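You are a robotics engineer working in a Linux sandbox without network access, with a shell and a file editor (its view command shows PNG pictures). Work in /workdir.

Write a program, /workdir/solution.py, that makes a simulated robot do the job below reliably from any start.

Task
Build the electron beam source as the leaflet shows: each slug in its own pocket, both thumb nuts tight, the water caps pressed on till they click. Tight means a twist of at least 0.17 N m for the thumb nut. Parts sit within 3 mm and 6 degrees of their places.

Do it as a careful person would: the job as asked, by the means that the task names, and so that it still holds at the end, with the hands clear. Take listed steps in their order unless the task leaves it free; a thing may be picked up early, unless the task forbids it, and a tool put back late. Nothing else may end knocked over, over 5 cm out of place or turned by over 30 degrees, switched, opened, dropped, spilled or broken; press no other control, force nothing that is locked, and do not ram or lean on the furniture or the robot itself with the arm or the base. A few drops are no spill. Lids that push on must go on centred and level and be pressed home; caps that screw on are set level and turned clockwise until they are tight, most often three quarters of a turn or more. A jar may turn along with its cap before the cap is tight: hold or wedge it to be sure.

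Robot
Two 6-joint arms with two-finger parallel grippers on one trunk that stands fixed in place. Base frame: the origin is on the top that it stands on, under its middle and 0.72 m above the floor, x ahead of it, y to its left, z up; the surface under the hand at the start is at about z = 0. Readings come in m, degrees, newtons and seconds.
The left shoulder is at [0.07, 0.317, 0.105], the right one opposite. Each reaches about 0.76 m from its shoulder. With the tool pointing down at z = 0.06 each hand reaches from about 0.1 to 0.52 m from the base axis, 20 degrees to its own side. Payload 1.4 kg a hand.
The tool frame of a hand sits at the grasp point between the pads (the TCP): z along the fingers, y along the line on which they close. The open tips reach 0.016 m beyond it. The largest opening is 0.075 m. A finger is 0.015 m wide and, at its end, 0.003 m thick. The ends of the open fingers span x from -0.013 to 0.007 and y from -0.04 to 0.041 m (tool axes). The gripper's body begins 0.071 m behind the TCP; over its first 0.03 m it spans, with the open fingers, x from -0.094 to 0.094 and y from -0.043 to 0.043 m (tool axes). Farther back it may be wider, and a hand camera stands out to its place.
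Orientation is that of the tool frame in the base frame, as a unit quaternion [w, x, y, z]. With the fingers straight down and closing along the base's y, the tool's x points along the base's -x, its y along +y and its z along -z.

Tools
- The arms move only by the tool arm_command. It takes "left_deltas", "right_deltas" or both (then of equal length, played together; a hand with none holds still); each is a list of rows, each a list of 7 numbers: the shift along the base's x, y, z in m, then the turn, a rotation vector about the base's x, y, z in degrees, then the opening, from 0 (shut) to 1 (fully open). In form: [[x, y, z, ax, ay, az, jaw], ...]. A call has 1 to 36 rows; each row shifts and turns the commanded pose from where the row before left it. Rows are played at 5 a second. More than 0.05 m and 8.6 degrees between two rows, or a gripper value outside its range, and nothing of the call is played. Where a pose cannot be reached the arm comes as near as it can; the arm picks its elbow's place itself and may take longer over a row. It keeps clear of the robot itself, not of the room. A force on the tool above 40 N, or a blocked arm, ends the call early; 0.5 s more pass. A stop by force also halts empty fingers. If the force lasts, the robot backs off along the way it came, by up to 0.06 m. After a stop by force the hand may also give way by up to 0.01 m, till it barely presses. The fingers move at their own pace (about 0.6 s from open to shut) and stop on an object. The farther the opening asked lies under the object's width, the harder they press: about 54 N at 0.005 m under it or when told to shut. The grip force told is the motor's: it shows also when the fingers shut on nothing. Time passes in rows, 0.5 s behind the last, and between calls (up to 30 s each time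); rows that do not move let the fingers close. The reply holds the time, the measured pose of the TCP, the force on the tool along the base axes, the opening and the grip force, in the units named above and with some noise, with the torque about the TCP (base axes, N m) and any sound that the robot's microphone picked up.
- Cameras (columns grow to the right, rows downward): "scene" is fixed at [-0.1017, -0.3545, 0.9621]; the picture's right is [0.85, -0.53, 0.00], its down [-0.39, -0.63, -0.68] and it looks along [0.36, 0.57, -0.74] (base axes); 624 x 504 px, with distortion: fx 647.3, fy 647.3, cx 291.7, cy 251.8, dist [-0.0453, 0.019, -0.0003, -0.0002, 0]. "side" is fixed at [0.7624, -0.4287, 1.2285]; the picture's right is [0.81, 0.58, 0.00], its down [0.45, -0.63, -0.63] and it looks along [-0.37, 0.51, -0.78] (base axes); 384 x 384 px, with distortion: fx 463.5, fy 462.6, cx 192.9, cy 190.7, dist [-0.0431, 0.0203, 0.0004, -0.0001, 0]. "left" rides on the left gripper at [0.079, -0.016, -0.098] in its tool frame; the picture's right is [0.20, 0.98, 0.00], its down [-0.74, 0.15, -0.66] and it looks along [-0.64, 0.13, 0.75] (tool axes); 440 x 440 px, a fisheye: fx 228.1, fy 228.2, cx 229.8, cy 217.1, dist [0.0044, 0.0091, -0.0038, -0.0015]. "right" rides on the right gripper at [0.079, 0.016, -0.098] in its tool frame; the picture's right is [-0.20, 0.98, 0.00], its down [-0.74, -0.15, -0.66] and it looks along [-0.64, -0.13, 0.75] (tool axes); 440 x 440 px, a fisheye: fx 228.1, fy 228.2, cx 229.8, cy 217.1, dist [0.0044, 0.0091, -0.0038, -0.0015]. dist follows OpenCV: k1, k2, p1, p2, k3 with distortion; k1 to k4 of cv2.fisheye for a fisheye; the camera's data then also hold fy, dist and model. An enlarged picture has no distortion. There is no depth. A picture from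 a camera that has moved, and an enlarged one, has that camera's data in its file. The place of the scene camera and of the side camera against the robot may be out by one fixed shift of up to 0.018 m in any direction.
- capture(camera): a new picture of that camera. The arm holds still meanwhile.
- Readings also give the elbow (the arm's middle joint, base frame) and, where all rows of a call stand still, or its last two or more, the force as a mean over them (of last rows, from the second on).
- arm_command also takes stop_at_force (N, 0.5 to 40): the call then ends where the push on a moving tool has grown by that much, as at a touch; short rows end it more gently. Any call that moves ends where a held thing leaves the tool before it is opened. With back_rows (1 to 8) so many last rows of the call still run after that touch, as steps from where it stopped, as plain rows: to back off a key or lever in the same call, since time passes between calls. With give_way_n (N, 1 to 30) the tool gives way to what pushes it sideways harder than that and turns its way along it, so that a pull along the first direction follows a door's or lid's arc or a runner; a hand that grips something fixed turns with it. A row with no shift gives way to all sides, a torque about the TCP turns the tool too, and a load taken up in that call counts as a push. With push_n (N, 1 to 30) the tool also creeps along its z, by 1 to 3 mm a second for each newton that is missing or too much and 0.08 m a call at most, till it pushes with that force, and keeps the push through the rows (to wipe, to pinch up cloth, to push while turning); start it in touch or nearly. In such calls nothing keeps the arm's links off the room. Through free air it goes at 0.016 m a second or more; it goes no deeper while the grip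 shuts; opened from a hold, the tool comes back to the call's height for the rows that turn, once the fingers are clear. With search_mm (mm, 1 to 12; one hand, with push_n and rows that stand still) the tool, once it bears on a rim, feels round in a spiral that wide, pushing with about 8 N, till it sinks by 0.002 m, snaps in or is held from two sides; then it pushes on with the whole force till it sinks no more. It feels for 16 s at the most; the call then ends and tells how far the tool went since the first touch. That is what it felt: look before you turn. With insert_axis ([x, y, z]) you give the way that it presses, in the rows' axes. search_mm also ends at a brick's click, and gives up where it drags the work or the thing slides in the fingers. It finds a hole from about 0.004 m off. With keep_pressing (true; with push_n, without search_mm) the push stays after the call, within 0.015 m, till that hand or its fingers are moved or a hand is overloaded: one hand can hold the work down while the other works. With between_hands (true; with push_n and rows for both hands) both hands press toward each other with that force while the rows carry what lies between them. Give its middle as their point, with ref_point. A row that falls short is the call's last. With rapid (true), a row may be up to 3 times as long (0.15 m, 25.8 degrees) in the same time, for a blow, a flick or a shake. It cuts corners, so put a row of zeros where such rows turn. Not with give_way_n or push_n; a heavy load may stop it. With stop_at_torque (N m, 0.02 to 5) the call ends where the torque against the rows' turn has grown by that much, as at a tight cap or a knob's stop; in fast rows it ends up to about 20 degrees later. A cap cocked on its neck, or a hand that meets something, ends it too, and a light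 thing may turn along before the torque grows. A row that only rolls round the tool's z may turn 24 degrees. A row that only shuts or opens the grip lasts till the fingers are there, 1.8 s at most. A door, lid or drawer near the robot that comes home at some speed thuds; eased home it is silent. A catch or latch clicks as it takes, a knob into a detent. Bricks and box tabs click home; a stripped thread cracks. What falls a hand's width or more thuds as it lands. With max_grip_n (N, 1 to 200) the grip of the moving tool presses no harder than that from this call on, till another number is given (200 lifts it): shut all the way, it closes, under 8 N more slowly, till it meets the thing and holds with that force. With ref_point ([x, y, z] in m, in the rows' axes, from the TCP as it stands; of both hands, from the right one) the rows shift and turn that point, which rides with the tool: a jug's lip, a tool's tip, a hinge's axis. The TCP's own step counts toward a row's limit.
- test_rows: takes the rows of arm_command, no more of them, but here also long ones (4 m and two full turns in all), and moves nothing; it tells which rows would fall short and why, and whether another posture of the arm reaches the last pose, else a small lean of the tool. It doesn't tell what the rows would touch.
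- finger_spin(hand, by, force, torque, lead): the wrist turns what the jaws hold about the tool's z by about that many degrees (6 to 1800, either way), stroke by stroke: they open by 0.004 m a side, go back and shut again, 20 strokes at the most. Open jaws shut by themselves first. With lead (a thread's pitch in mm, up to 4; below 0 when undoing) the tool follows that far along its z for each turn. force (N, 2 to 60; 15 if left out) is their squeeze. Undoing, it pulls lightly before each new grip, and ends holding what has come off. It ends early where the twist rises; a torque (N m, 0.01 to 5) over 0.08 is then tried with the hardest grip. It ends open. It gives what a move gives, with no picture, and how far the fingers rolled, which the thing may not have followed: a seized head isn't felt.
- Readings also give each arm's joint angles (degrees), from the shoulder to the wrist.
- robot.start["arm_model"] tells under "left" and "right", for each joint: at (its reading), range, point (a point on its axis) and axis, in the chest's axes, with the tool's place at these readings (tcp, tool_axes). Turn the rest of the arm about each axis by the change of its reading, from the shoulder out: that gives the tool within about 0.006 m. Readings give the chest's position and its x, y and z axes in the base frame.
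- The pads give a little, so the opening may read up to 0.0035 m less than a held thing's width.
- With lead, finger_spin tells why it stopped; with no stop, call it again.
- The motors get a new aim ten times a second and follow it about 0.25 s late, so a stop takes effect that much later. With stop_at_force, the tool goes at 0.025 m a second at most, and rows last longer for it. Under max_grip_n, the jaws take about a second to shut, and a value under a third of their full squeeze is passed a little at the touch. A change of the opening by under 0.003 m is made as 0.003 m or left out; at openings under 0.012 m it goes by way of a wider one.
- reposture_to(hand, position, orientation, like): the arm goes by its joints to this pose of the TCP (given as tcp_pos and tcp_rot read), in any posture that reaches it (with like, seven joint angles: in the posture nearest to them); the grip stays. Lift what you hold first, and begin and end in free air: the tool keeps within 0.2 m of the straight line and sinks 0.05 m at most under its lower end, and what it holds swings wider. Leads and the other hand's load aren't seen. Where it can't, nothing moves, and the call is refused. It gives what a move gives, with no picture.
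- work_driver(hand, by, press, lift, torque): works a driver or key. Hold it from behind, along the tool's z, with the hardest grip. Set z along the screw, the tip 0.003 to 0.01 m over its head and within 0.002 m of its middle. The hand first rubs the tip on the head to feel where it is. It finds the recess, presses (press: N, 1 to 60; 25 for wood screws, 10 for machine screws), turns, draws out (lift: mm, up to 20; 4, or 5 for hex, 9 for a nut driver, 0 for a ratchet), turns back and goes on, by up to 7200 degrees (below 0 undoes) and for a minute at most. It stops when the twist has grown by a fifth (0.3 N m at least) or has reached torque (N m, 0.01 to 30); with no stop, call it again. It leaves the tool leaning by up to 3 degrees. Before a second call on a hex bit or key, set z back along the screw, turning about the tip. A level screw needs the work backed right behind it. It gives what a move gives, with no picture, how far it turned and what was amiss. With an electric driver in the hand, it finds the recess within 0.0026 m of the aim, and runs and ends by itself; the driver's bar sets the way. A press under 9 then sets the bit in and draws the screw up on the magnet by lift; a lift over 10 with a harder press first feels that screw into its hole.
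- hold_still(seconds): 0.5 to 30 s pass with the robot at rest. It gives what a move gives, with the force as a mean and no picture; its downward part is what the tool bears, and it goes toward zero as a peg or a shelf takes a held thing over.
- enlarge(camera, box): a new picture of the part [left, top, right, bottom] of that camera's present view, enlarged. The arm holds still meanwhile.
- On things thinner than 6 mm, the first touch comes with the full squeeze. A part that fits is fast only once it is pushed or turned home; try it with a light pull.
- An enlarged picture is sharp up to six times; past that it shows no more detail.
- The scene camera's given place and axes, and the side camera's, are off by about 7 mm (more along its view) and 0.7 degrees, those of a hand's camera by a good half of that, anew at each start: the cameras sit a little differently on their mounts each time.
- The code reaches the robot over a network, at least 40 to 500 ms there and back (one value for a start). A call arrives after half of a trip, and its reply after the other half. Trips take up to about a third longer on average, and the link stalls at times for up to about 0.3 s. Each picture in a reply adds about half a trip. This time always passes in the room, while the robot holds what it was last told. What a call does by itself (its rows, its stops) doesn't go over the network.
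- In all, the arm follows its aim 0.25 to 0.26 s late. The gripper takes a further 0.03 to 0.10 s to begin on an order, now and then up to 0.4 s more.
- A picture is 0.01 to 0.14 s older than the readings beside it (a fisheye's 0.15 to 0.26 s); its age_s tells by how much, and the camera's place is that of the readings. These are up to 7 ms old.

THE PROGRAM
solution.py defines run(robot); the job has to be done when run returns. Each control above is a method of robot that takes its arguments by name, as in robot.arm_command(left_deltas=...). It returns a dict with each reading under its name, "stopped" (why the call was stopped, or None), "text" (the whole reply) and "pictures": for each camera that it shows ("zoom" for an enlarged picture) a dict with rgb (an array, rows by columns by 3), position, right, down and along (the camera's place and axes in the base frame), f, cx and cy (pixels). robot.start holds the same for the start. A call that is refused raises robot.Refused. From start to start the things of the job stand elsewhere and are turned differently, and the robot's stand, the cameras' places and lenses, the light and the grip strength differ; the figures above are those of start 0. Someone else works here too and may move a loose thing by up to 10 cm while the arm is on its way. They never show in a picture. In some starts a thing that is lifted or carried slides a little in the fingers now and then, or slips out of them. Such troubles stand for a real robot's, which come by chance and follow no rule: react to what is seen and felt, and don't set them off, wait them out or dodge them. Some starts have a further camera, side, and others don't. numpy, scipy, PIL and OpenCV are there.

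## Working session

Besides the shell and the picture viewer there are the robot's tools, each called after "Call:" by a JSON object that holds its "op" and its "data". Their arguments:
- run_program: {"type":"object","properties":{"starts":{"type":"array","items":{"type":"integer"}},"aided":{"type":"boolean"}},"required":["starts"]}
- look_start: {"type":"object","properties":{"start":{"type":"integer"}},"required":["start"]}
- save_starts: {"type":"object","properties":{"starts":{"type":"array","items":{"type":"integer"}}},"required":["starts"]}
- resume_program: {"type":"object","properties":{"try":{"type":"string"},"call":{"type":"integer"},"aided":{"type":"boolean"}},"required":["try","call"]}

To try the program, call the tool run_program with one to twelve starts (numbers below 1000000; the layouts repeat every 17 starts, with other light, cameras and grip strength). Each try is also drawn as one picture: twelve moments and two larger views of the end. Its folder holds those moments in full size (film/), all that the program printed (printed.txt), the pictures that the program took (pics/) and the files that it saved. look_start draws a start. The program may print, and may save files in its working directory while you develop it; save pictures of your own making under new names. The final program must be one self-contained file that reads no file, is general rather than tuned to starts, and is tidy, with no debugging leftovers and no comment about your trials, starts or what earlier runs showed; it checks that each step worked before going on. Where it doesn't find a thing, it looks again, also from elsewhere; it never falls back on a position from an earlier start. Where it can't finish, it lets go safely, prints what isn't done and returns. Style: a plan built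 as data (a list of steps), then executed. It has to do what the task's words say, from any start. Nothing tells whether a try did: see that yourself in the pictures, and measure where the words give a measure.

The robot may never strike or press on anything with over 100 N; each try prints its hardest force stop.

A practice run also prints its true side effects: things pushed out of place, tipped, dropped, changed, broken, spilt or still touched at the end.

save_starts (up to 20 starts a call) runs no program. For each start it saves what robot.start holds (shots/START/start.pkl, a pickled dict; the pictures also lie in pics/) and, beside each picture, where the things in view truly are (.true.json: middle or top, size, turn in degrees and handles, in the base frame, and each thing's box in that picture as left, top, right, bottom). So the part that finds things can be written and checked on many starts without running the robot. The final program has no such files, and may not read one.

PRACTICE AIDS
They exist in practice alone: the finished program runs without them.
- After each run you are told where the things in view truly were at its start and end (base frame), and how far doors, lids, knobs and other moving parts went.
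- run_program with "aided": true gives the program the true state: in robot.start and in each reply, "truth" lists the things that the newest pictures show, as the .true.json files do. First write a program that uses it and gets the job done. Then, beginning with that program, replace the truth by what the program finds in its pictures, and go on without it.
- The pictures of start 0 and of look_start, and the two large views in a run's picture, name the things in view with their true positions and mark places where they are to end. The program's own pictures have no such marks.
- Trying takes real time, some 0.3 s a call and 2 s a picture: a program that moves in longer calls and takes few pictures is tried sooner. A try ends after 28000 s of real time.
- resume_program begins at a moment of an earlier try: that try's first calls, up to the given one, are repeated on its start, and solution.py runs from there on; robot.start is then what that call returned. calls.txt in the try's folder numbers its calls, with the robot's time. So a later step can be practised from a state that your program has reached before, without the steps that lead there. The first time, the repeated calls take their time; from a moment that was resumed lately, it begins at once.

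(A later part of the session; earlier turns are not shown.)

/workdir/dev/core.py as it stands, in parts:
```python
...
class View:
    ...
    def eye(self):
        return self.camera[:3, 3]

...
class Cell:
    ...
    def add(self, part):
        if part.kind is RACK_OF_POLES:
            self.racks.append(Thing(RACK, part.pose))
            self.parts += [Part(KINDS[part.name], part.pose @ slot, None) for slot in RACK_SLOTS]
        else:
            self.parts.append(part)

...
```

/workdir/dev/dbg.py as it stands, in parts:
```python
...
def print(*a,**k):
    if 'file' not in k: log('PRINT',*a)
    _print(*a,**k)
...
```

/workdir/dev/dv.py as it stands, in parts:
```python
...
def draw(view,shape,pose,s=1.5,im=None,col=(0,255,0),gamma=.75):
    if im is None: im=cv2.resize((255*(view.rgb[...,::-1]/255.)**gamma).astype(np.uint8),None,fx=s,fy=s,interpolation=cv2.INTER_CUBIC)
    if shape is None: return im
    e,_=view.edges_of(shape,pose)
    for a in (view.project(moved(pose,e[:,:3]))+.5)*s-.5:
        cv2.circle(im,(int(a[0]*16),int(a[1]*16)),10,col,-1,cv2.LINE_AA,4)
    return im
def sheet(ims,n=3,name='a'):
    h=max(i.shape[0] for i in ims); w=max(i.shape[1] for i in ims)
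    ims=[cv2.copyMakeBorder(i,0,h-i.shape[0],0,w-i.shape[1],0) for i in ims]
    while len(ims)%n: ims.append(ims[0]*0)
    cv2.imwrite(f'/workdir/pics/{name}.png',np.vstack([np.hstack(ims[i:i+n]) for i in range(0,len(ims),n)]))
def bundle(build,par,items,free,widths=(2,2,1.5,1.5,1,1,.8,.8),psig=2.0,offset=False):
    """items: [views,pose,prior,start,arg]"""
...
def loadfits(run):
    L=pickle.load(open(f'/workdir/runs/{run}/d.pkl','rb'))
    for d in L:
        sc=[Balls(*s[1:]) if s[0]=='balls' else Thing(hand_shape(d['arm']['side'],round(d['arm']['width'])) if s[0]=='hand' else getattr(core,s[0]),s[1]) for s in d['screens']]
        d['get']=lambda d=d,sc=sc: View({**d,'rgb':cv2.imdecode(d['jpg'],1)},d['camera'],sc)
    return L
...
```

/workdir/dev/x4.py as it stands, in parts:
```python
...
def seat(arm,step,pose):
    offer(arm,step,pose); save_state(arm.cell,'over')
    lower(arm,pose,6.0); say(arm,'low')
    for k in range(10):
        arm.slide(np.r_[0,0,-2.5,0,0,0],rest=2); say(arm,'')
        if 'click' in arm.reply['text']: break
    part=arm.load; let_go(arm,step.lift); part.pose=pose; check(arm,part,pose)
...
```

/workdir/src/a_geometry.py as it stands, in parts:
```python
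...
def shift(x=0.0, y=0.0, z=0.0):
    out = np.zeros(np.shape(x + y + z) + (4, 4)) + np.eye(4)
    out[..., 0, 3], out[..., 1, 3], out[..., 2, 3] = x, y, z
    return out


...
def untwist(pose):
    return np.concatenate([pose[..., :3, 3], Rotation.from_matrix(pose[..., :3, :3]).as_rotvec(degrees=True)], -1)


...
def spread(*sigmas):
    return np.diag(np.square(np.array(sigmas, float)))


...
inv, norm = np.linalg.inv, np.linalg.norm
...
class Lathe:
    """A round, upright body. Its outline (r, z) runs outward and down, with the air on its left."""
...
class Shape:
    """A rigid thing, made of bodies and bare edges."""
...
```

```bash
cd /workdir; cat src/g_skills.py src/h_plan.py src/i_run.py; cat dev/dbg.py dev/x7.py dev/mk.py
```

```text
# ----------------------------------------------------------------------------------------- skills

def widest_opening(arm, part, tool, wider):
    """The first of the openings at which the fingers stay clear of the part's neighbours."""
    joints, things = arm.joints_for(tool)[None], arm.cell.obstacles(arm, part)
    gaps = np.nan_to_num([arm.clearance(joints, things, part.kind.width + extra, cap=6)[0] for extra in wider])
    return part.kind.width + next(extra for extra, gap in zip(wider, gaps) if gap > min(1.5, max(gaps) - 0.2))


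def take(leg):
    """Looks at the part from close by, grips it and lifts it."""
    arm, part, cell = leg.arm, leg.part, leg.arm.cell
    arm.jaw = min(part.kind.width + 30, STROKE)
    arm.travel(arm.joints_for(shift(z=LIFT) @ leg.start @ leg.hold))
    part.pose = leg.start
    cell.confirm(arm, part)
    if norm(part.pose[:2, 3] - leg.start[:2, 3]) > 10:
        raise Trouble(f'the {part.name} has been moved')
    arm.jaw = widest_opening(arm, part, part.pose @ leg.hold, (22, 18, 14, 10, 8, 6))
    above = shift(z=(part.corners[:, 2].max() - (part.pose @ leg.hold)[2, 3] + FINGERTIP + 5).clip(10, 30))
    arm.insist(arm.reach(above @ part.pose @ leg.hold, rest=2))
    cell.confirm(arm, part)
    grip = part.pose @ leg.hold
    arm.settle(above @ grip, 0.8)
    arm.insist(arm.reach(grip, 5.0, stop_at_force=14))
    arm.settle(grip, 0.6)
    arm.set_jaw(0)
    arm.mind(part)
    arm.load, arm.held, part.seated = part, inv(arm.tool) @ part.pose, False
    arm.held[1, 3] = inv(leg.hold)[1, 3]
    arm.insist(arm.rise(LIFT, 12))


def inspect_load(arm):
    """Measures how the part sits in the fingers."""
    part = arm.load
    view = arm.look_at(moved(arm.tool @ arm.held, part.shape.corners), 14)
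    axes = np.kron(np.eye(2), arm.held[:3, :3])
    free = 0.5 if part.shape is not CROSS else 4
    fits = []
    for doubt in (1, 3, 6):
        prior = axes.T @ spread(doubt, 0.4, doubt, 0.7, 3 * doubt, 1 + free) @ axes
        fits.append(fit(part.shape, part.pose, prior, view, part, tries=1 + doubt))
        if fits[-1].score > 0.7:
            break
    found = max(fits, key=lambda option: option.score)
    if found.score < 0.55:
        raise Trouble(f'the {part.name} does not show in the fingers')
    arm.held, part.pose = inv(arm.tool) @ found.pose, found.pose


def line_up(arm, pose, sight):
    """Brings the held part to a pose in free air."""
    if sight:
        arm.look_at_plate()
    before = arm.held
    inspect_load(arm)
    slip = step_between(before, arm.held)
    if norm(slip[:3]) > 7 or norm(slip[3:]) > 9:
        raise Trouble(f'the {arm.load.name} has slid in the fingers')
    arm.settle(pose @ inv(arm.held))


def gap_under(arm, pose):
    return (arm.tool @ arm.held)[2, 3] - pose[2, 3]


def lower(arm, pose, force):
    """Lowers the held part toward a pose till it bears; tells how far above that it came to rest."""
    arm.reach(shift(z=-3) @ pose @ inv(arm.held), 4.0, rest=2, stop_at_force=force)
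    arm.mind(arm.load)
    return gap_under(arm, pose)


def feel_in(arm, pose):
    """Feels round for the hole with a part that bears on a rim, and pushes it in."""
    arm.send([], 5, push_n=10, search_mm=4, insert_axis=[0, 0, -1])
    arm.mind(arm.load)
    return gap_under(arm, pose)


def let_go(arm, lift):
    """Opens the fingers round the part and draws the hand up."""
    part = arm.load
    part.pose = arm.tool @ arm.held
    arm.slide(step_between(arm.aim, arm.reading) * [0, 0, 1, 0, 0, 0], rest=0)
    arm.load = None
    arm.set_jaw(widest_opening(arm, part, arm.tool, (10, 8, 6)))
    arm.insist(arm.rise(lift))


def set_down(arm, pose):
    """Leaves the held part on the bench."""
    part = arm.load
    arm.travel(arm.joints_for(shift(z=LIFT) @ pose @ inv(arm.held)))
    line_up(arm, shift(z=8) @ pose, sight=False)
    lower(arm, shift(z=-2) @ pose, 8.0)
    let_go(arm, LIFT)
    part.pose = pose if tilt(pose) > 45 else shift(*pose[:2, 3]) @ rot('z', heading(pose[:, 0]))
    arm.cell.confirm(arm, part)


def insert(arm, step, seat):
    """Lines the held part up just over where it can first touch, and lowers it in."""
    part = arm.load
    arm.travel(arm.joints_for(shift(z=step.lift) @ seat @ inv(arm.held)))
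    for height in (step.depth + 4, step.depth + 2):
        line_up(arm, shift(z=height) @ seat, sight=True)
    gap = lower(arm, seat, 8.0)
    log('GAP', part.name, round(gap, 1))
    if gap > step.proud + 2.5:
        gap = feel_in(arm, seat)
        log('GAP felt', part.name, round(gap, 1))
    if gap > step.proud + 2.5:
        raise Trouble(f'the {part.name} stops {gap - step.proud:.0f} mm short')


def locate(arm, part, seat):
    """Measures how a part sits at its seat: its shift in mm and its turn in degrees."""
    part.pose = seat
    arm.look_at_plate()
    view = arm.look_at(moved(seat, part.shape.corners * [1, 1, 1.3]), 14)
    fits = []
    for doubt in (1, 3):
        fits.append(fit(part.shape, seat, spread_at(seat, 1.2 * doubt, 2 * doubt, 2 * doubt, 2 * doubt), view, part, 1 + doubt))
        if fits[-1].score > 0.72:
            break
    found = max(fits, key=lambda option: option.score)
    if found.score < 0.55:
        arm.cell.parts.remove(part)
        raise Trouble(f'the {part.name} does not show at its place')
    part.pose = found.pose
    miss = untwist(inv(seat) @ found.pose)
    log('LOCATE', part.name, miss, round(found.score, 2), round(found.share, 2))
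    return norm(part.middle - moved(seat, [part.shape.middle])[0]), norm(miss[3:] if part.kind.repeat else miss[3:5])


def verify(arm, part, seat):
    off, askew = locate(arm, part, seat)
    part.seated = off < 2.5 and askew < 5
    if not part.seated:
        raise Trouble(f'the {part.name} sits {off:.0f} mm and {askew:.0f} degrees off')


def place(arm, step, seat):
    part = arm.load
    insert(arm, step, seat)
    let_go(arm, step.lift)
    verify(arm, part, seat)


def nut_grips(seat, turns, heights):
    """Poses of the tool over a nut, turned clockwise by the turns."""
    return shift(z=5 + FINGERTIP + heights) @ seat @ rot('z', -turns) @ DOWN


def free_stroke(arm, part, seat):
    """The turns, in steps of a row, through which the hand can swing round a nut."""
    turns = np.arange(-240, 241, 12)
    joints = arm.joints_for(nut_grips(seat, turns, 0))
    free = leeway(joints) > 4
    free[free] = arm.clearance(joints[free], arm.cell.obstacles(arm, part), 40, swell=1.1, cap=6) > 0.5
    runs = [run for run in np.split(turns, np.flatnonzero(np.diff(free)) + 1) if free[turns == run[0]] and len(run) > 4]
    if not runs:
        raise Trouble('there is no room to turn the nut')
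    return min(runs, key=lambda run: np.abs(run).min())[:19]


def pull_tight(arm, grips, idle):
    """Turns on in small steps, and tells whether the twist has got well over what is asked."""
    twists, readings = [0.0], arm.reading_for(grips)
    for a, b in zip(readings, readings[1:]):
        arm.slide(step_between(a, b), rest=2)
        twists.append(arm.reply[arm.side + '_wrist_torque'][2] - idle)
        if np.mean(twists[-2:]) > 1.75 * TIGHT or (len(twists) > 4 and max(twists) < 0.6 * TIGHT):
            break
    log('PULL', np.round(twists, 2).tolist(), idle, tr('nut'))
    return np.convolve(twists, [0.5, 0.5]).max() > 1.4 * TIGHT


def tighten(arm, step, seat):
    """Sets a nut on its stud, runs it down stroke by stroke and pulls it tight."""
    part = arm.load
    insert(arm, step, seat)
    height, idle = gap_under(arm, seat), []
    let_go(arm, 2)
    stroke = free_stroke(arm, part, seat)

    def turned():
        return stroke.mean() + heading((inv(nut_grips(seat, stroke.mean(), 0)) @ arm.tool)[:, 0])

    while height > -2.5:
        arm.set_jaw(part.kind.width + 12)
        back = np.linspace(turned(), stroke[0], 2 + int(abs(turned() - stroke[0]) / 18))
        arm.insist(arm.trace(nut_grips(seat, back, max(height, 0))))
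        arm.settle(nut_grips(seat, stroke[0], max(height, 0)), 1.0)
        arm.set_jaw(0)
        arm.mind(part)
        heights = (height - THREAD * (stroke - stroke[0]) / 360).clip(0)
        ran_free = arm.trace(nut_grips(seat, stroke, heights)[:-1], stop_at_torque=0.35 if height > 1.5 else 0.25 if height > -0.7 else 0.15)
        height -= THREAD * max(turned() - stroke[0], 60) / 360
        log('STROKE', round(turned()), round(height, 1), arm.reply[arm.side + '_wrist_torque'], round(arm.width, 1), arm.reply[arm.side + '_grasp_force'], arm.tool[:3, 3], arm.reply[arm.side + '_contact_force'], tr('nut'))
        if ran_free:
            idle.append(arm.reply[arm.side + '_wrist_torque'][2])
        elif pull_tight(arm, nut_grips(seat, np.arange(turned(), stroke[-1], 3.0)[:14], 0), np.median(idle[:6] + [0.05])):
            break
    arm.aim = arm.reading
    arm.set_jaw(part.kind.width + 12)
    arm.insist(arm.rise(step.lift))
    if height <= -2.5:
        raise Trouble('the nut does not get tight')
    verify(arm, part, seat)


def press(arm, step, seat):
    """Sets a cap on its nipple and presses on its top with the shut fingers till it clicks."""
    part = arm.load
    insert(arm, step, seat)
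    log('CAP', arm.reply['text'][-200:])
    let_go(arm, step.lift)
    locate(arm, part, seat)
    tools = part.pose @ shift(z=part.shape.high[2] + FINGERTIP) @ rot('z', np.arange(0, 360, 15))[:, None] @ rot('y', [0, 10, -10, 20]) @ DOWN
    tools = tools.reshape(-1, 4, 4)
    joints = arm.joints_for(shift(z=12) @ tools)
    merits = np.minimum(leeway(joints), 15) - 0.02 * norm(joints - arm.joints, axis=1) + 300 * (-tools[:, 2, 2] - 1)
    good = leeway(joints) > 3
    arm.jaw = 0
    tool = tools[good][arm.visit(joints[good], merits[good], 5, part)]
    arm.look_at_plate()
    arm.settle(shift(z=4) @ tool)
    arm.reach(shift(z=-3) @ tool, 3.0, stop_at_force=5)
    for k in range(12):
        arm.slide(np.r_[0, 0, -2.5, 0, 0, 0], rest=2)
        log('PRESS', (inv(seat) @ arm.tool @ shift(z=FINGERTIP))[:3, 3], arm.reply[arm.side + '_mean force'], {k: v for k, v in arm.reply.items() if not k.startswith(('left', 'right', 'chest', 'truth', 'pictures', 'text'))})
        if 'click' in arm.reply['text'] or arm.reply['stopped']:
            break
    arm.aim = arm.reading
    arm.jaw = 40
    arm.insist(arm.rise(30))
    verify(arm, part, seat)


# ------------------------------------------------------------------------------------------- plan

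@dataclass(frozen=True, eq=False)
class Step:
    skill: Callable
    part: str
    seat: np.ndarray       # the part's pose when the step is done
    depth: float           # how far it goes down from where it can first touch
    proud: float = 0.0     # how much of that is left when it has merely been set on
    slant: float = 35.0    # how far the hand may lean meanwhile

    @property
    def lift(self):
        return max(self.depth + 15, LIFT - self.seat[2, 3])


SLUG_POCKETS = {'green': (1, 1), 'yellow': (1, -1), 'white': (-1, -1), 'orange': (-1, 1)}
PLAN = [
    *[Step(place, 'liner', shift(*POCKETS[pocket], 43.1), 8.6) for pocket in SLUG_POCKETS.values()],
    *[Step(place, f'{colour} slug', shift(*POCKETS[pocket], 47), 13.3) for colour, pocket in SLUG_POCKETS.items()],
    Step(place, 'cross', shift(15, 0, 42), 18.3),
    *[Step(place, 'pole piece', shift(*slot, 12), 14.5) for slot in SLOTS.values()],
    *[Step(place, 'insulator', shift(*stud, 12), 44) for stud in STUDS.values()],
    Step(place, 'emitter', shift(-93, 0, 30) @ rot('z', 90), 26),
    *[Step(tighten, 'nut', shift(*stud, 44), 12, proud=6.2, slant=3) for stud in STUDS.values()],
    Step(press, 'blue cap', shift(*NIPPLES[1], 39.8), 17.2, proud=7, slant=60),
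    Step(press, 'red cap', shift(*NIPPLES[-1], 39.8), 17.2, proud=7, slant=60)]


def prepare(robot):
    cell = Cell(robot, [step.part for step in PLAN])
    cell.place_cameras()
    for arm in cell.arms:
        cell.calibrate(arm)
        cell.find_leaflet(arm)
        cell.park(arm)
    cell.search(cell.kit)
    cell.surveyed = True
    return cell


def advance(cell, step):
    """Brings a part for the step one leg further, and tells whether the step is done."""
    parts = [arm.load for arm in cell.arms if arm.load]
    if not parts and step.part in cell.missing():
        cell.search([step.part])
    parts = parts or [part for part in cell.parts if part.name == step.part and not part.seated]
    if not parts:
        raise Trouble(f'no {step.part} is found')
    for part in parts:
        if not part.ends_known:
            cell.tell_ends(part)
    leg = choose_leg(cell, parts, step)
    arm, tool = leg.arm, leg.start @ leg.hold
    try:
        if not arm.load:
            cell.call(arm)
            take(leg)
        tool = leg.end @ leg.hold
        if leg.final:
            step.skill(arm, step, leg.end)
        else:
            set_down(arm, leg.end)
    except Trouble:
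        cell.shunned.append((arm.side, tool, 6.0))
        raise
    return leg.final


def recover(cell):
    """Gets the hands up and clear after a trouble, and finds out what they still hold."""
    for arm in cell.arms:
        if arm.load and not arm.holds(arm.load):
            part, arm.load = arm.load, None
            cell.parts.remove(part)
            log('LOST', part.name, (arm.tool @ arm.held)[:3, 3], tr(part.kind.name.split()[0]))
            arm.jaw = 50
            arm.rise(max(0.0, 110 - arm.tool[2, 3]))
            cell.search([part.name], (arm.tool @ arm.held)[:3, 3], arm)
            continue
        if not arm.load and arm.width < 60:
            arm.set_jaw(arm.width + 8)
        if arm.tool[2, 3] < 105:
            arm.aim = arm.reading
            arm.rise(110 - arm.tool[2, 3])
        if arm.load:
            inspect_load(arm)


def carry_out(cell, step):
    troubled = False
    for _ in range(12):
        try:
            if troubled:
                troubled = False
                recover(cell)
            if advance(cell, step):
                return
        except Trouble as trouble:
            print(f'{step.part}: {trouble}')
            troubled = True
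    raise Trouble('too many tries')
import pickle, time, sys, traceback
np.set_printoptions(linewidth=200,suppress=True,precision=1)
LOG=[]; LOGF=open('log.txt','w'); T0=time.process_time(); STATE={'n':0,'truth':None,'time':0}
def log(*a): print(f'[{STATE["n"]} t{STATE["time"]:.0f}]',*a,file=LOGF,flush=True)
KEYS=('stopped','text','time','truth','pictures')
class Spy:
    def __init__(s,r): s.r=r; s.start=r.start; s.Refused=r.Refused
    def __getattr__(s,name):
        def call(**k):
            out=getattr(s.r,name)(**k); STATE['n']+=1
            if out.get('truth'): STATE['truth']=out['truth']
            STATE['time']=out.get('time',STATE['time'])
            if out.get('stopped'): log('STOP',name,out['stopped'][:110])
            extra={k:v for k,v in out.items() if k not in KEYS and not k.startswith(('left','right','chest','enlarged'))}
            if name!='enlarge' and (extra or any(w in out['text'].lower() for w in('sound','heard','click','thud','crack','short'))): log('TEXT',extra,' | '.join(l for l in out['text'].split('\n') if not l.startswith(('left','right','chest','time','stopped')))[:300])
            return out
        return call
_fit=fit
SHAPES={id(v):k for k,v in list(globals().items()) if isinstance(v,Shape)}
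def fit(shape,start,prior,v,but=None,tries=2):
    f=_fit(shape,start,prior,v,but,tries); who=sys._getframe(1).f_code.co_name
    if who in('examine','sight'): who=sys._getframe(2).f_code.co_name
    if who!='sightings':
        name=SHAPES.get(id(shape),'?')
        log(' fit',who,name,f'{f.score:.2f} sh{f.share:.2f}',step_between(start,f.pose),'at',f.pose[:3,3])
        LOG.append(dict(n=STATE['n'],who=who,shape=name,start=start,prior=prior,pose=f.pose,score=f.score,jpg=cv2.imencode('.png',v.rgb)[1],f=v.f,cx=v.centre[0]+.4,cy=v.centre[1]+.4,camera=v.camera,truth=STATE['truth'],
            screens=[('balls',s.middles,s.radii) if isinstance(s,Balls) else (SHAPES.get(id(s.shape),'hand'),s.pose) for s in v.screens if s is not but],arm=getattr(v,'arm',None)))
    return f
_view=Arm.view
def view(self,box):
    v=_view(self,box); v.arm=dict(side=self.side,width=self.width,joints=self.joints,tool=self.tool,errors=self.errors,mount=self.mount,stand=self.cell.stand); return v
Arm.view=view
def traced(f):
    def g(*a,**k):
        log(f.__name__); return f(*a,**k)
    return g
_choose=choose_leg
def choose_leg(cell,parts,step):
    l=_choose(cell,parts,step); log('LEG',step.part,l.arm.side,'cost',round(l.cost),'hold',round(np.degrees(np.arccos(-l.hold[2,2]))),'from',l.start[:3,3],'to',l.end[:3,3],'j',l.arm.joints_for(l.start@l.hold).round(),l.arm.joints_for(l.end@l.hold).round()); return l
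_print=print
def print(*a,**k):
    if 'file' not in k: log('PRINT',*a)
    _print(*a,**k)
def finish():
    _print('cpu',round(time.process_time()-T0),'calls',STATE['n']); pickle.dump(LOG,open('d.pkl','wb'))
def save_state(cell,tag):
    A=[{k:v for k,v in vars(a).items() if k not in('cell','robot','camera','load','reply')}|{'load':cell.parts.index(a.load) if a.load else None,'reply':{k:v for k,v in a.reply.items() if k!='pictures'}} for a in cell.arms]
    S=dict(arms=A,stand=cell.stand,posts=[(p.camera.name,p.lens) for p in cell.posts],racks=[r.pose for r in cell.racks],leaflet=cell.leaflet.pose,parts=[(p.kind.name,p.pose,p.name,p.seated,p.ends_known) for p in cell.parts],n=STATE['n'],start=STATE['start'])
    pickle.dump(S,open(f'state_{STATE["n"]}.pkl','wb')); log('STATE',tag,STATE['n'])
def load_state(robot,path):
    S=pickle.load(open(path,'rb')); r=Spy(robot); r.start=STATE['start']=S['start']; STATE['n']=S['n']; cell=Cell(r,[s.part for s in PLAN])
    cell.stand=S['stand']; cell.posts=[Post(cell,Camera(r,n),l) for n,l in S['posts']]; cell.racks=[Thing(RACK,p) for p in S['racks']]; cell.leaflet=Thing(LEAFLET,S['leaflet']); cell.surveyed=True
    for k,pose,name,seated,known in S['parts']:
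        p=Part(KINDS[k],pose,name.split()[0] if len(KINDS[k].colours)>1 else (KINDS[k].colours or [None])[0]); p.seated,p.ends_known=seated,known; cell.parts.append(p)
    for a,d in zip(cell.arms,S['arms']):
        vars(a).update(d); a.load=None if d['load'] is None else cell.parts[d['load']]
    return cell
def begin(robot):
    STATE['start']={k:v for k,v in robot.start.items() if k!='truth'}; cell=prepare(Spy(robot)); print('missing',dict(cell.missing()),'leaflet',untwist(cell.leaflet.pose)); return cell
def tr(name): return [(t['centre'],t['yaw'],t['tilt']) for t in STATE['truth'] or [] if name in t['name']]
def run(robot):
    try:
        cell=begin(robot); print('grip',robot.start['left_grasp_force'])
        for k in range(len(PLAN)): save_state(cell,k); carry_out(cell,PLAN[k])
        for arm in cell.arms: cell.park(arm)
        print('all done')
    except Trouble as e: print('gave up',e)
    finally: finish()
import sys,glob,os
os.chdir(os.path.dirname(os.path.abspath(__file__)))
src=''.join(open(f).read() for f in sorted(glob.glob('../src/[a-z]_*.py')))
open('core.py','w').write(src)
if len(sys.argv)>1:
    open('../solution.py','w').write(src+''.join('\n\n'+open(a).read() for a in sys.argv[1:] if a!='final'))
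```

```bash
cd /workdir; ls runs | tail -8; ls runs/020_start0; ls dev; tail -60 runs/020_start0/log.txt | cut -c1-260
```

```text
016_start1
017_start1
018_start1
019_start1
020_start0
020_start1
020_start11
020_start6
calls.txt
d.pkl
film
film.png
log.txt
pics
printed.txt
solution.py
state_103.pkl
state_138.pkl
state_177.pkl
state_213.pkl
state_252.pkl
state_287.pkl
state_317.pkl
state_350.pkl
state_381.pkl
state_407.pkl
state_491.pkl
state_525.pkl
state_578.pkl
state_604.pkl
state_66.pkl
state_716.pkl
state_857.pkl
ba.py
cal.pkl
cal1.py
cal2.py
cal3.py
core.py
dbg.py
dv.py
e1.py
e2.py
e3.py
fg0.py
fg1.py
fg2.py
fing.py
finger.json
geo.py
kin.py
lf.py
lib0.py
m1.py
mk.py
ok.py
par.json
pl.py
plate.json
pt.py
pt2.py
room.py
sc.pkl
sc.py
sf.py
t.py
t10.py
t11.py
t12.py
t2.py
t3.py
t4.py
t5.py
t6.py
t7.py
t8.py
t9.py
v1.py
v2.py
wl.py
x1.py
x2.py
x3.py
x4.py
x5.py
x6.py
x7.py
stopped in row 7 (left hand): the force on the tool changed by as much as was asked; the commanded pose now lies on the row's line, as far along as the tool got
[1333 t2096]  fit look_at_plate PLATE 0.70 sh0.39 [-0.1  1.1  0.3  0.1  0.   0.1] at [-0.1  1.1  0.3]
[1334 t2096]  fit locate CAP 0.77 sh1.00 [-0.4 -1.5  3.2  1.2 -0.1  0.4] at [99.6 33.5 43. ]
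[1334 t2096] LOCATE blue cap [-1.5  0.   3.2  0.2 -1.2  0.4] 0.77 1.0
[1336 t2100]  fit look_at_plate PLATE 0.75 sh0.49 [-0.6  0.3  0.1 -0.   0.1  0.2] at [-0.6  0.3  0.1]
[1340 t2105] PRESS [-3.2  1.  21.9] [1.1, 1.18, 7.16] {'stopped': None, 'time': 2105.3}
[1341 t2107] PRESS [-3.6  0.9 21.4] [0.92, 1.16, 9.16] {'stopped': None, 'time': 2106.7}
[1342 t2108] PRESS [-4.   1.  20.7] [0.12, 1.51, 11.56] {'stopped': None, 'time': 2108.1}
[1343 t2110] TEXT {'heard': 'snap'} heard: snap
[1343 t2110] PRESS [-3.5  0.9 19.5] [-1.18, 1.24, 12.24] {'stopped': None, 'time': 2109.5, 'heard': 'snap'}
[1344 t2111] PRESS [-4.1  1.1 18.8] [-1.33, 2.7, 19.63] {'stopped': None, 'time': 2110.8}
[1345 t2112] PRESS [-4.2  1.2 18.3] [-1.94, 2.97, 22.87] {'stopped': None, 'time': 2112.2}
[1346 t2114] PRESS [-4.7  1.4 17.5] [-2.38, 3.35, 23.88] {'stopped': None, 'time': 2113.6}
[1347 t2115] PRESS [-5.   2.4 15.9] [-2.91, 3.22, 26.02] {'stopped': None, 'time': 2114.9}
[1348 t2116] PRESS [-5.2  2.7 13.6] [-3.21, 3.45, 26.54] {'stopped': None, 'time': 2116.3}
[1349 t2118] PRESS [-5.7  2.6 12.4] [-3.54, 4.19, 28.33] {'stopped': None, 'time': 2117.7}
[1350 t2119] PRESS [-5.9  2.6 11.8] [-4.77, 4.21, 31.14] {'stopped': None, 'time': 2119.1}
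[1351 t2120] PRESS [-6.   2.5 11.4] [-5.87, 4.6, 34.58] {'stopped': None, 'time': 2120.4}
[1353 t2122]  fit look_at_plate PLATE 0.74 sh0.45 [-0.8 -1.3 -0.7 -0.1  0.2 -0.2] at [-0.8 -1.3 -0.7]
[1354 t2122]  fit locate CAP 0.68 sh1.00 [ 1.2 -1.5  3.  -0.8 -0.5  0.2] at [101.2  33.5  42.8]
[1354 t2122]  fit locate CAP 0.62 sh1.00 [ 3.4 -6.4  8.4 -4.6 -1.7 -2.8] at [103.4  28.6  48.2]
[1354 t2122] LOCATE blue cap [-1.2 -1.6  3.  -0.7  0.7  0.2] 0.68 1.0
[1354 t2122] PRINT blue cap: the blue cap sits 3 mm and 1 degrees off
[1356 t2126] LEG blue cap left cost 25 hold 20 from [101.2  33.5  42.8] to [100.   35.   39.8] j [ 25.  22.  98.  58. -23.  95.] [ 25.  29.  87.  66. -22.  79.]
[1358 t2129]  fit confirm CAP 0.74 sh1.00 [-0.1  2.   0.9  0.4 -0.3  0.1] at [101.1  35.5  43.7]
[1360 t2131]  fit confirm CAP 0.74 sh1.00 [ 0.9 -1.2  0.9 -0.3 -0.5 -0.3] at [101.2  33.9  43.7]
[1363 t2137] TEXT {'heard': 'pop'} heard: pop
[1365 t2139]  fit look_at_plate PLATE 0.71 sh0.50 [-1.3 -0.6 -0.2 -0.   0.3 -0.1] at [-1.3 -0.6 -0.2]
[1366 t2139]  fit inspect_load CAP 0.72 sh0.73 [-0.6  1.2  0.   0.7  0.2  0. ] at [100.   38.2  73.6]
[1373 t2148]  fit look_at_plate PLATE 0.72 sh0.47 [-0.7 -0.1 -0.1 -0.   0.2  0. ] at [-0.7 -0.1 -0.1]
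[1374 t2148]  fit inspect_load CAP 0.70 sh0.73 [ 0.   0.  -0.2 -0.1 -0.2 -0.1] at [101.   34.6  61.6]
[1380 t2157] STOP arm_command stopped in row 7 (left hand): the force on the tool changed by as much as was asked; the commanded pose now li
[1380 t2157] TEXT {'stopped in row 7 (left hand)': "the force on the tool changed by as much as was asked; the commanded pose now lies on the row's line, as far along as the tool got"} 
[1380 t2157] GAP blue cap 5.1
[1380 t2157] CAP 0.0], [0.0, 1.0, 0.0], [0.0, 0.0, 1.0]]
stopped in row 7 (left hand): the force on the tool changed by as much as was asked; the commanded pose now lies on the row's line, as far along as the tool got
[1384 t2161]  fit look_at_plate PLATE 0.71 sh0.44 [-0.8 -0.7  0.4 -0.1  0.2 -0. ] at [-0.8 -0.7  0.4]
[1385 t2161]  fit locate CAP 0.70 sh1.00 [ 1.3 -1.   4.1 -1.2 -2.   0.6] at [101.3  34.   43.9]
[1385 t2161]  fit locate CAP 0.71 sh1.00 [ 1.7 -1.4  6.3 -1.  -1.9 -3.9] at [101.7  33.6  46.1]
[1385 t2161] LOCATE blue cap [-1.8 -1.2  6.3 -1.6  1.5 -3.9] 0.71 1.0
[1387 t2165]  fit look_at_plate PLATE 0.77 sh0.47 [ 0.8 -0.3 -0.5 -0.1 -0.1 -0. ] at [ 0.8 -0.3 -0.5]
[1395 t2176] PRESS [-1.6 -1.4 25.3] [0.01, 0.12, 0.43] {'stopped': None, 'time': 2176.0}
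[1396 t2177] PRESS [-1.1 -0.7 23. ] [0.39, 0.16, 0.86] {'stopped': None, 'time': 2177.4}
[1397 t2179] PRESS [-1.8 -0.6 22.2] [0.67, 1.44, 8.38] {'stopped': None, 'time': 2178.7}
[1398 t2180] PRESS [-1.9 -0.9 21.8] [-0.53, 1.74, 11.03] {'stopped': None, 'time': 2180.1}
[1399 t2182] TEXT {'heard': 'snap'} heard: snap
[1399 t2182] PRESS [-2.1 -0.4 20. ] [-1.73, 2.85, 16.36] {'stopped': None, 'time': 2181.5, 'heard': 'snap'}
[1400 t2183] PRESS [-2.  -0.4 19.6] [-1.98, 3.02, 18.31] {'stopped': None, 'time': 2182.9}
[1401 t2184] PRESS [-2.1 -0.3 19.3] [-2.41, 3.2, 19.98] {'stopped': None, 'time': 2184.2}
[1402 t2186] PRESS [-1.9  0.1 18.4] [-3.85, 3.38, 24.75] {'stopped': None, 'time': 2185.6}
[1403 t2187] PRESS [-2.   1.6 16.1] [-4.75, 3.09, 25.58] {'stopped': None, 'time': 2187.0}
[1404 t2188] PRESS [-1.9  1.7 13.4] [-4.34, 3.8, 25.68] {'stopped': None, 'time': 2188.4}
[1405 t2190] PRESS [-1.9  1.5 12.9] [-6.26, 3.43, 26.91] {'stopped': None, 'time': 2189.8}
[1406 t2191] PRESS [-2.4  2.3 12.1] [-5.85, 5.6, 33.68] {'stopped': None, 'time': 2191.1}
[1408 t2193]  fit look_at_plate PLATE 0.75 sh0.39 [-1.  -0.3 -0.2 -0.   0.2 -0. ] at [-1.  -0.3 -0.2]
[1409 t2193]  fit locate CAP 0.62 sh1.00 [ 1.4 -1.1  3.2 -1.1 -1.   1.1] at [101.4  33.9  43. ]
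[1409 t2193]  fit locate CAP 0.62 sh1.00 [ 3.8 -4.3  7.3 -4.2 -3.4 -5.1] at [103.8  30.7  47.1]
[1409 t2193] LOCATE blue cap [-1.4 -1.1  3.2 -0.7  1.4  1.1] 0.62 1.0
[1409 t2193] PRINT blue cap: the blue cap sits 4 mm and 2 degrees off
[1409 t2193] PRINT gave up too many tries
```

View /workdir/start0/pics/000_scene.png

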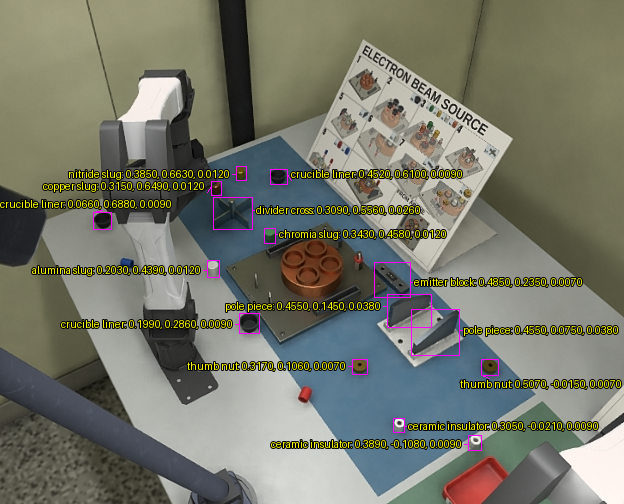

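```bash
cd /workdir/dev; cat dv.py sf.py t10.py; grep -n "LOCATE blue\|heard\|GAP blue" ../runs/020_start0/log.txt | cut -c1-120
```

```text
from core import *
import pickle,json,time,sys,os
np.set_printoptions(linewidth=200,suppress=True,precision=2)
def camera_of(p,O=(0,0,0)): return frame(p['right'],p['down'],p['along'],np.array(p['position'])*1000-O)
def draw(view,shape,pose,s=1.5,im=None,col=(0,255,0),gamma=.75):
    if im is None: im=cv2.resize((255*(view.rgb[...,::-1]/255.)**gamma).astype(np.uint8),None,fx=s,fy=s,interpolation=cv2.INTER_CUBIC)
    if shape is None: return im
    e,_=view.edges_of(shape,pose)
    for a in (view.project(moved(pose,e[:,:3]))+.5)*s-.5:
        cv2.circle(im,(int(a[0]*16),int(a[1]*16)),10,col,-1,cv2.LINE_AA,4)
    return im
def sheet(ims,n=3,name='a'):
    h=max(i.shape[0] for i in ims); w=max(i.shape[1] for i in ims)
    ims=[cv2.copyMakeBorder(i,0,h-i.shape[0],0,w-i.shape[1],0) for i in ims]
    while len(ims)%n: ims.append(ims[0]*0)
    cv2.imwrite(f'/workdir/pics/{name}.png',np.vstack([np.hstack(ims[i:i+n]) for i in range(0,len(ims),n)]))
def bundle(build,par,items,free,widths=(2,2,1.5,1.5,1,1,.8,.8),psig=2.0,offset=False):
    """items: [views,pose,prior,start,arg]"""
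    par=dict(par); p0=dict(par); n=len(free)+2; off=np.zeros(2)
    for w in widths:
        H=np.zeros((n+6*len(items),)*2); b=np.zeros(len(H)); sc=[]
        for i,k in enumerate(free): H[i,i]+=1/psig**2; b[i]+=(p0[k]-par[k])/psig**2
        H[n-2,n-2]+=1 if offset else 1e9; H[n-1,n-1]+=1 if offset else 1e9
        cache={}
        for j,it in enumerate(items):
            views,pose,prior,start,arg=it; ix=np.r_[np.arange(n),n+6*j+np.arange(6)]
            for v in views:
                a=v.arg if hasattr(v,'arg') else arg
                if a not in cache: cache[a]=[build(par,a)]+[build({**par,k:par[k]+1e-3},a) for k in free]
                S=cache[a]; eye=moved(inv(pose),[v.eye])[0]
                E=[np.vstack([p.edges(eye) for p in s.pieces]) for s in S]
                m=~S[0].hides(E[0][:,:3]+E[0][:,6:],eye)&v.sees(moved(pose,E[0][:,:3]))
                if m.sum()<5: continue
                u,nn,J=v.trace(pose,E[0][m]); scale=v.f/norm(moved(pose,E[0][m,:3])-v.eye,axis=1)
                Jp=[]
                for e in E[1:]:
                    d=((v.project(moved(pose,e[m,:3]))-u)*nn).sum(1)/1e-3 if len(e)==len(m) else 0*scale
                    Jp.append(np.where(np.abs(d)<10*scale,d,0))
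                J=np.c_[np.array(Jp).T,nn,np.einsum('ni,nij->nj',nn,J)]
                ww=w*max(1,np.median(scale)/4)
                o,s=v.peaks(u,nn,ww); bel=s*np.exp(-.5*(o/ww)**2); sc.append(bel.max(1).mean()); bel/=bel.sum(1,keepdims=True)+.15
                H[np.ix_(ix,ix)]+=J.T@(J*bel.sum(1)[:,None])/ww**2; b[ix]+=J.T@(bel*o).sum(1)/ww**2
            s_=slice(n+6*j,n+6*j+6); H[s_,s_]+=inv(prior); b[s_]-=inv(prior)@untwist(inv(start)@pose)
        x=np.linalg.solve(H,b)
        for i,k in enumerate(free): par[k]+=x[i]
        off+=x[n-2:n]
        for j,it in enumerate(items):
            it[1]=it[1]@twist(x[n+6*j:n+6*j+6])
            for v in it[0]: v.centre=v.centre+x[n-2:n]
    sd=np.sqrt(np.diag(inv(H)))
    print('score',round(np.mean(sc),3),'off',off,' '.join(f'{k}={par[k]:.2f}({sd[i]:.2f})' for i,k in enumerate(free)))
    return par
def oproj(p,c):
    m=p.get('model'); fy=p.get('fy',p['f'])
    if m=='fisheye':
        r=np.hypot(c[...,0],c[...,1])+1e-12; th=np.arctan2(r,c[...,2]); k=p['dist']
        s=th*(1+k[0]*th**2+k[1]*th**4+k[2]*th**6+k[3]*th**8)/r; x,y=c[...,0]*s,c[...,1]*s
    else:
        x,y=c[...,0]/c[...,2],c[...,1]/c[...,2]
        if m=='radial':
            k=p['dist']; r2=x*x+y*y; s=1+k[0]*r2+k[1]*r2**2+k[4]*r2**3
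            x,y=x*s+2*k[2]*x*y+k[3]*(r2+2*x*x), y*s+k[2]*(r2+2*y*y)+2*k[3]*x*y
    return np.stack([p['f']*x+p['cx'],fy*y+p['cy']],-1)
def fake(p,f=None,c=None,size=None):
    f=f or p['f']; size=size or p['rgb'].shape[1::-1]; c=(p['cx'],p['cy']) if c is None else c
    x,y=np.meshgrid(np.arange(size[0])+.5,np.arange(size[1])+.5); u=(oproj(p,np.dstack([(x-c[0])/f,(y-c[1])/f,1+0*x]))-.5).astype(np.float32)
    return dict(rgb=cv2.remap(p['rgb'],u,None,cv2.INTER_CUBIC),f=f,cx=c[0],cy=c[1],**{k:p[k] for k in('position','right','down','along')})
def shot(i):
    st=pickle.load(open(f'/workdir/shots/{i}/start.pkl','rb')); T={}
    for cam in st['pictures']:
        for t in json.load(open(f'/workdir/shots/{i}/pics/000_{cam}.true.json'))['things']: T[tuple(t['centre'])]=t
    T=list(T.values()); pole=max([t['centre'] for t in T if t['name']=='pole piece'],key=lambda c:c[1])
    return st,T,np.array([pole[0]*1000-110,pole[1]*1000+180,0])
def load(run):
    i=int(run.split('start')[1])%17; st,T,O=shot(i); L=pickle.load(open(f'/workdir/runs/{run}/d.pkl','rb')); V=[]
    for d in L:
        sc=[Balls(*b) for b in d['screens']]+[Thing(PLATE,shift()),Thing(TRUNK,shift(*-O))]
        if d.get('hand'): sc.append(Thing(hand_shape(d['hand'][0],round(d['hand'][1])),d['hand'][2]))
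        v=View(d,d['camera'],sc); v.tag=d['tag']; v.d=d; V.append(v)
    for t in T: t['p']=np.array(t['centre'])*1000-O
    return V,T,O
import core
def loadfits(run):
    L=pickle.load(open(f'/workdir/runs/{run}/d.pkl','rb'))
    for d in L:
        sc=[Balls(*s[1:]) if s[0]=='balls' else Thing(hand_shape(d['arm']['side'],round(d['arm']['width'])) if s[0]=='hand' else getattr(core,s[0]),s[1]) for s in d['screens']]
        d['get']=lambda d=d,sc=sc: View({**d,'rgb':cv2.imdecode(d['jpg'],1)},d['camera'],sc)
    return L
def showfits(ds,n=4,size=380,name='a'):
    ims=[]
    for d in ds:
        v=d['get'](); im=draw(v,getattr(core,d['shape'],None),d['pose'],size/v.size[0]); cv2.putText(im,f"{d['n']} {d['who']} {d['score']:.2f}",(4,14),0,.5,(0,0,255),1); ims.append(im)
    sheet(ims,n,name)
from dv import *
L=loadfits(sys.argv[1]); a,b=int(sys.argv[2]),int(sys.argv[3]); showfits([d for d in L if a<=d['n']<=b and (len(sys.argv)<5 or d['who'] in sys.argv[4:] or d['shape'] in sys.argv[4:])][:16])
from t4 import *
items=[]
def build(p,arg):
    P=[block([-p['bx'],p['bx']],[-p['by'],p['by']],[0,p['bz']],None),Lines(loop([-p['bx'],p['bx']],[-p['by'],p['by']],p['bz']),pitch=2.9)]
    for s in (1,-1):
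        P+=[Hull([(s*x,35*s+y,z+p['pz']) for x,y,z in POLE.corners],2.9),
            block([-p['hx'],p['hx']],[35*s-p['hy'],35*s+p['hy']],[p['bz'],p['hz']],2.93),
            Lathe([(0,p['sz']),(p['sr'],p['sz']),(p['sr'],p['bz'])],s*p['sx'],0,2.1)]
    return Shape(*P)
par=dict(bx=57,by=57,bz=5,pz=5,hx=49.5,hy=8.4,hz=19,sz=7.5,sr=4.3,sx=45)
for r,i in (('008_start1',1),('008_start5',5),('008_start0',0),('008_start11',11)):
    V,T,O=load(r)
    for v in V:
        if v.tag!='tile': continue
        v.camera=shift(z=2)@v.camera
        u=v.project(np.array([[110,-215,20.]]))[0]
        if (u>20).all() and (u<v.size-20).all():
            items.append([[v],shift(110,-215),spread(2,2,.5,.2,.2,.5),shift(110,-215),0]); print(r,v.eye.round())
L=loadfits('011_start1')
for d in [d for d in L if d['shape']=='POLE' and d['who']=='confirm'][:1]:
    v=d['get'](); items.append([[v],shift(110,-215),spread(2,2,.5,.2,.2,.5),shift(110,-215),0]); v.screens=[s for s in v.screens if getattr(s,'shape',None) not in(POLE,RACK)]
par=bundle(build,par,items,list(par),widths=(4,4,3,3,2,2,1.5,1.5,1,1,.8,.8),psig=3)
ims=[]
for it in items:
    v=it[0][0]; u=v.project(np.array([[110,-215,20.]]))[0]; s=2; im=draw(v,build(par,0),it[1],s); a=(u*s).astype(int); ims.append(im[max(0,a[1]-240):a[1]+240,max(0,a[0]-250):a[0]+250]); print(untwist(it[1]))
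sheet(ims[:6],3)
365:[910 t1497] GAP blue cap 15.6
374:[916 t1505] LOCATE blue cap [-1.9 -0.5  2.1 -0.4  1.4 -0.1] 0.78 1.0
381:[926 t1521] TEXT {'heard': 'snap'} heard: snap
382:[926 t1521] PRESS [ 2.4  0.7 20. ] [0.45, -0.89, 15.78] {'stopped': None, 'time': 1521.3, 'heard': 'snap'}
393:[937 t1534] LOCATE blue cap [-1.2 -0.7  2.9  0.4 -0.6 -0.3] 0.76 1.0
398:[954 t1559] TEXT {'heard': 'pop'} heard: pop
405:[972 t1579] GAP blue cap 19.5
412:[974 t1598] TEXT {'heard': 'snap'} heard: snap
415:[978 t1603] LOCATE blue cap [-1.6 -0.3  2.9  0.2 -1.  -0. ] 0.76 1.0
421:[996 t1632] TEXT {'heard': 'pop'} heard: pop
428:[1011 t1650] GAP blue cap 4.9
433:[1016 t1655] LOCATE blue cap [-1.5 -0.3  3.7  0.2 -0.5 -0.1] 0.76 1.0
439:[1030 t1676] TEXT {'heard': 'snap'} heard: snap
440:[1030 t1676] PRESS [-2.1  0.4 19.4] [-0.21, -1.93, 13.44] {'stopped': None, 'time': 1675.7, 'heard': 'snap'}
451:[1040 t1687] LOCATE blue cap [-0.8  1.9  3.2 -0.3 -0.2 -0. ] 0.66 1.0
456:[1053 t1710] TEXT {'heard': 'pop'} heard: pop
463:[1066 t1724] GAP blue cap 19.3
470:[1068 t1743] TEXT {'heard': 'snap'} heard: snap
473:[1072 t1748] LOCATE blue cap [-1.6 -0.4  2.8 -0.  -0.4 -0. ] 0.77 1.0
479:[1089 t1774] TEXT {'heard': 'pop'} heard: pop
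486:[1103 t1790] GAP blue cap 5.2
492:[1108 t1794] LOCATE blue cap [-2.7 -1.   5.9 -0.6  2.6  0.7] 0.72 1.0
499:[1119 t1810] TEXT {'heard': 'snap'} heard: snap
500:[1119 t1810] PRESS [ 0.8 -1.3 20.1] [-0.56, 1.48, 18.27] {'stopped': None, 'time': 1810.0, 'heard': 'snap'}
509:[1128 t1820] LOCATE blue cap [-1.9  0.   3.1 -0.2  0.1  0.1] 0.76 1.0
514:[1144 t1845] TEXT {'heard': 'pop'} heard: pop
520:[1158 t1861] TEXT {'heard': 'snap', 'stopped in row 7 (left hand)': "the force on the tool changed by as much as was
521:[1158 t1861] GAP blue cap 3.7
523:heard: snap
527:[1163 t1866] LOCATE blue cap [-1.8 -0.3  3.  -0.1 -0.   0. ] 0.74 1.0
544:[1183 t1892] LOCATE blue cap [-1.5  1.3  2.9  0.3  0.  -0.1] 0.66 1.0
553:[1204 t1929] TEXT {'heard': 'pop'} heard: pop
560:[1220 t1950] GAP blue cap 4.6
565:[1225 t1955] LOCATE blue cap [-1.6 -0.3  3.7  0.4  0.1 -0.1] 0.76 1.0
571:[1236 t1970] TEXT {'heard': 'snap'} heard: snap
572:[1236 t1970] PRESS [-2.6 -0.9 19.3] [-1.22, -2.35, 15.42] {'stopped': None, 'time': 1970.3, 'heard': 'snap'}
583:[1246 t1982] LOCATE blue cap [-2.1  0.3  3.3  0.3  0.2 -0.1] 0.65 1.0
588:[1257 t1999] TEXT {'heard': 'pop'} heard: pop
597:[1271 t2015] GAP blue cap 5.1
603:[1276 t2019] LOCATE blue cap [-1.5 -0.4  4.3  0.2 -0.1 -0.1] 0.7 1.0
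609:[1290 t2038] TEXT {'heard': 'snap'} heard: snap
610:[1290 t2038] PRESS [-2.5 -0.4 19.3] [-0.82, -2.69, 14.91] {'stopped': None, 'time': 2038.4, 'heard': 'snap'}
621:[1300 t2050] LOCATE blue cap [-2.  -0.2  3.2  0.3 -0.  -0.1] 0.66 1.0
626:[1311 t2071] TEXT {'heard': 'pop'} heard: pop
637:[1329 t2092] GAP blue cap 3.7
642:[1334 t2096] LOCATE blue cap [-1.5  0.   3.2  0.2 -1.2  0.4] 0.77 1.0
647:[1343 t2110] TEXT {'heard': 'snap'} heard: snap
648:[1343 t2110] PRESS [-3.5  0.9 19.5] [-1.18, 1.24, 12.24] {'stopped': None, 'time': 2109.5, 'heard': 'snap'}
660:[1354 t2122] LOCATE blue cap [-1.2 -1.6  3.  -0.7  0.7  0.2] 0.68 1.0
665:[1363 t2137] TEXT {'heard': 'pop'} heard: pop
672:[1380 t2157] GAP blue cap 5.1
678:[1385 t2161] LOCATE blue cap [-1.8 -1.2  6.3 -1.6  1.5 -3.9] 0.71 1.0
684:[1399 t2182] TEXT {'heard': 'snap'} heard: snap
685:[1399 t2182] PRESS [-2.1 -0.4 20. ] [-1.73, 2.85, 16.36] {'stopped': None, 'time': 2181.5, 'heard': 'snap'}
696:[1409 t2193] LOCATE blue cap [-1.4 -1.1  3.2 -0.7  1.4  1.1] 0.62 1.0
```

```bash
cd /workdir/dev; cat > t13.py <<'E'
from dv import *
L=loadfits('020_start0')
ds=[d for d in L if d['shape']=='CAP' and d['who']=='locate' and d['n'] in (937,978,1040,1072,1128,1183,1246,1300,1354,1409,1163)]
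seen=set(); ds=[d for d in ds if d['n'] not in seen and not seen.add(d['n'])]
def build(p,arg):
    return Shape(Lathe([(0,p['h']),(p['r']-p['c'],p['h']),(p['r'],p['h']-p['c2']),(p['r'],p['z0']),(5.2,p['z0'])],pitch=1.03))
par=dict(h=22.,r=8.7,c=1.3,c2=1.3,z0=0.)
items=[]
for d in ds:
    v=d['get'](); seat=shift(100,35,39.8)
    items.append([[v],seat,spread(.35,.35,.35,.5,.5,.1),seat,0]); print(d['n'],v.eye.round(),round(v.f/norm(v.eye-seat[:3,3]),1))
par=bundle(build,par,items,list(par),widths=(4,4,3,3,2,2,1.5,1.5,1,1,.8,.8),psig=2)
ims=[]
for it in items:
    v=it[0][0]; s=420/v.size[0]; ims.append(draw(v,build(par,0),it[1],s)); print(untwist(it[1]))
sheet(ims[:4]+[draw(it[0][0],None,None,420/it[0][0].size[0]) for it in items[:4]],4)
E
python t13.py
```

```text
937 [ 19.  92. 169.] 7.2
978 [  7.  -7. 163.] 7.4
1040 [ 81. 117. 182.] 7.3
1072 [ 42. -46. 164.] 7.5
1128 [ 94. -63. 171.] 7.7
1163 [ 16.  93. 187.] 7.1
1183 [ 84. 117. 182.] 7.2
1246 [ 81. 117. 183.] 7.9
1300 [ 83. 119. 181.] 7.7
1354 [138. -43. 181.] 7.2
1409 [151. -29. 188.] 7.3
score 0.791 off [-0. -0.] h=21.63(0.17) r=8.76(0.01) c=0.11(0.01) c2=0.16(0.03) z0=-3.93(0.22)
[100.28  34.65  39.87  -0.09  -0.22   0.  ]
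[100.27  35.11  39.78   0.16  -0.06  -0.  ]
[100.09  35.4   39.71  -0.07   0.03   0.  ]
[100.25  35.19  39.71  -0.17  -0.07   0.  ]
[100.08  35.12  39.85  -0.3   -0.05   0.  ]
[100.07  34.97  39.59   0.02   0.25   0.  ]
[100.15  35.35  39.56  -0.    -0.06  -0.  ]
[100.13  35.36  39.79  -0.05   0.07   0.  ]
[100.11  35.34  39.85  -0.32  -0.02   0.  ]
[100.43  34.96  39.83  -0.23  -0.05  -0.  ]
[100.4   35.16  40.12   0.09  -0.15   0.  ]
```

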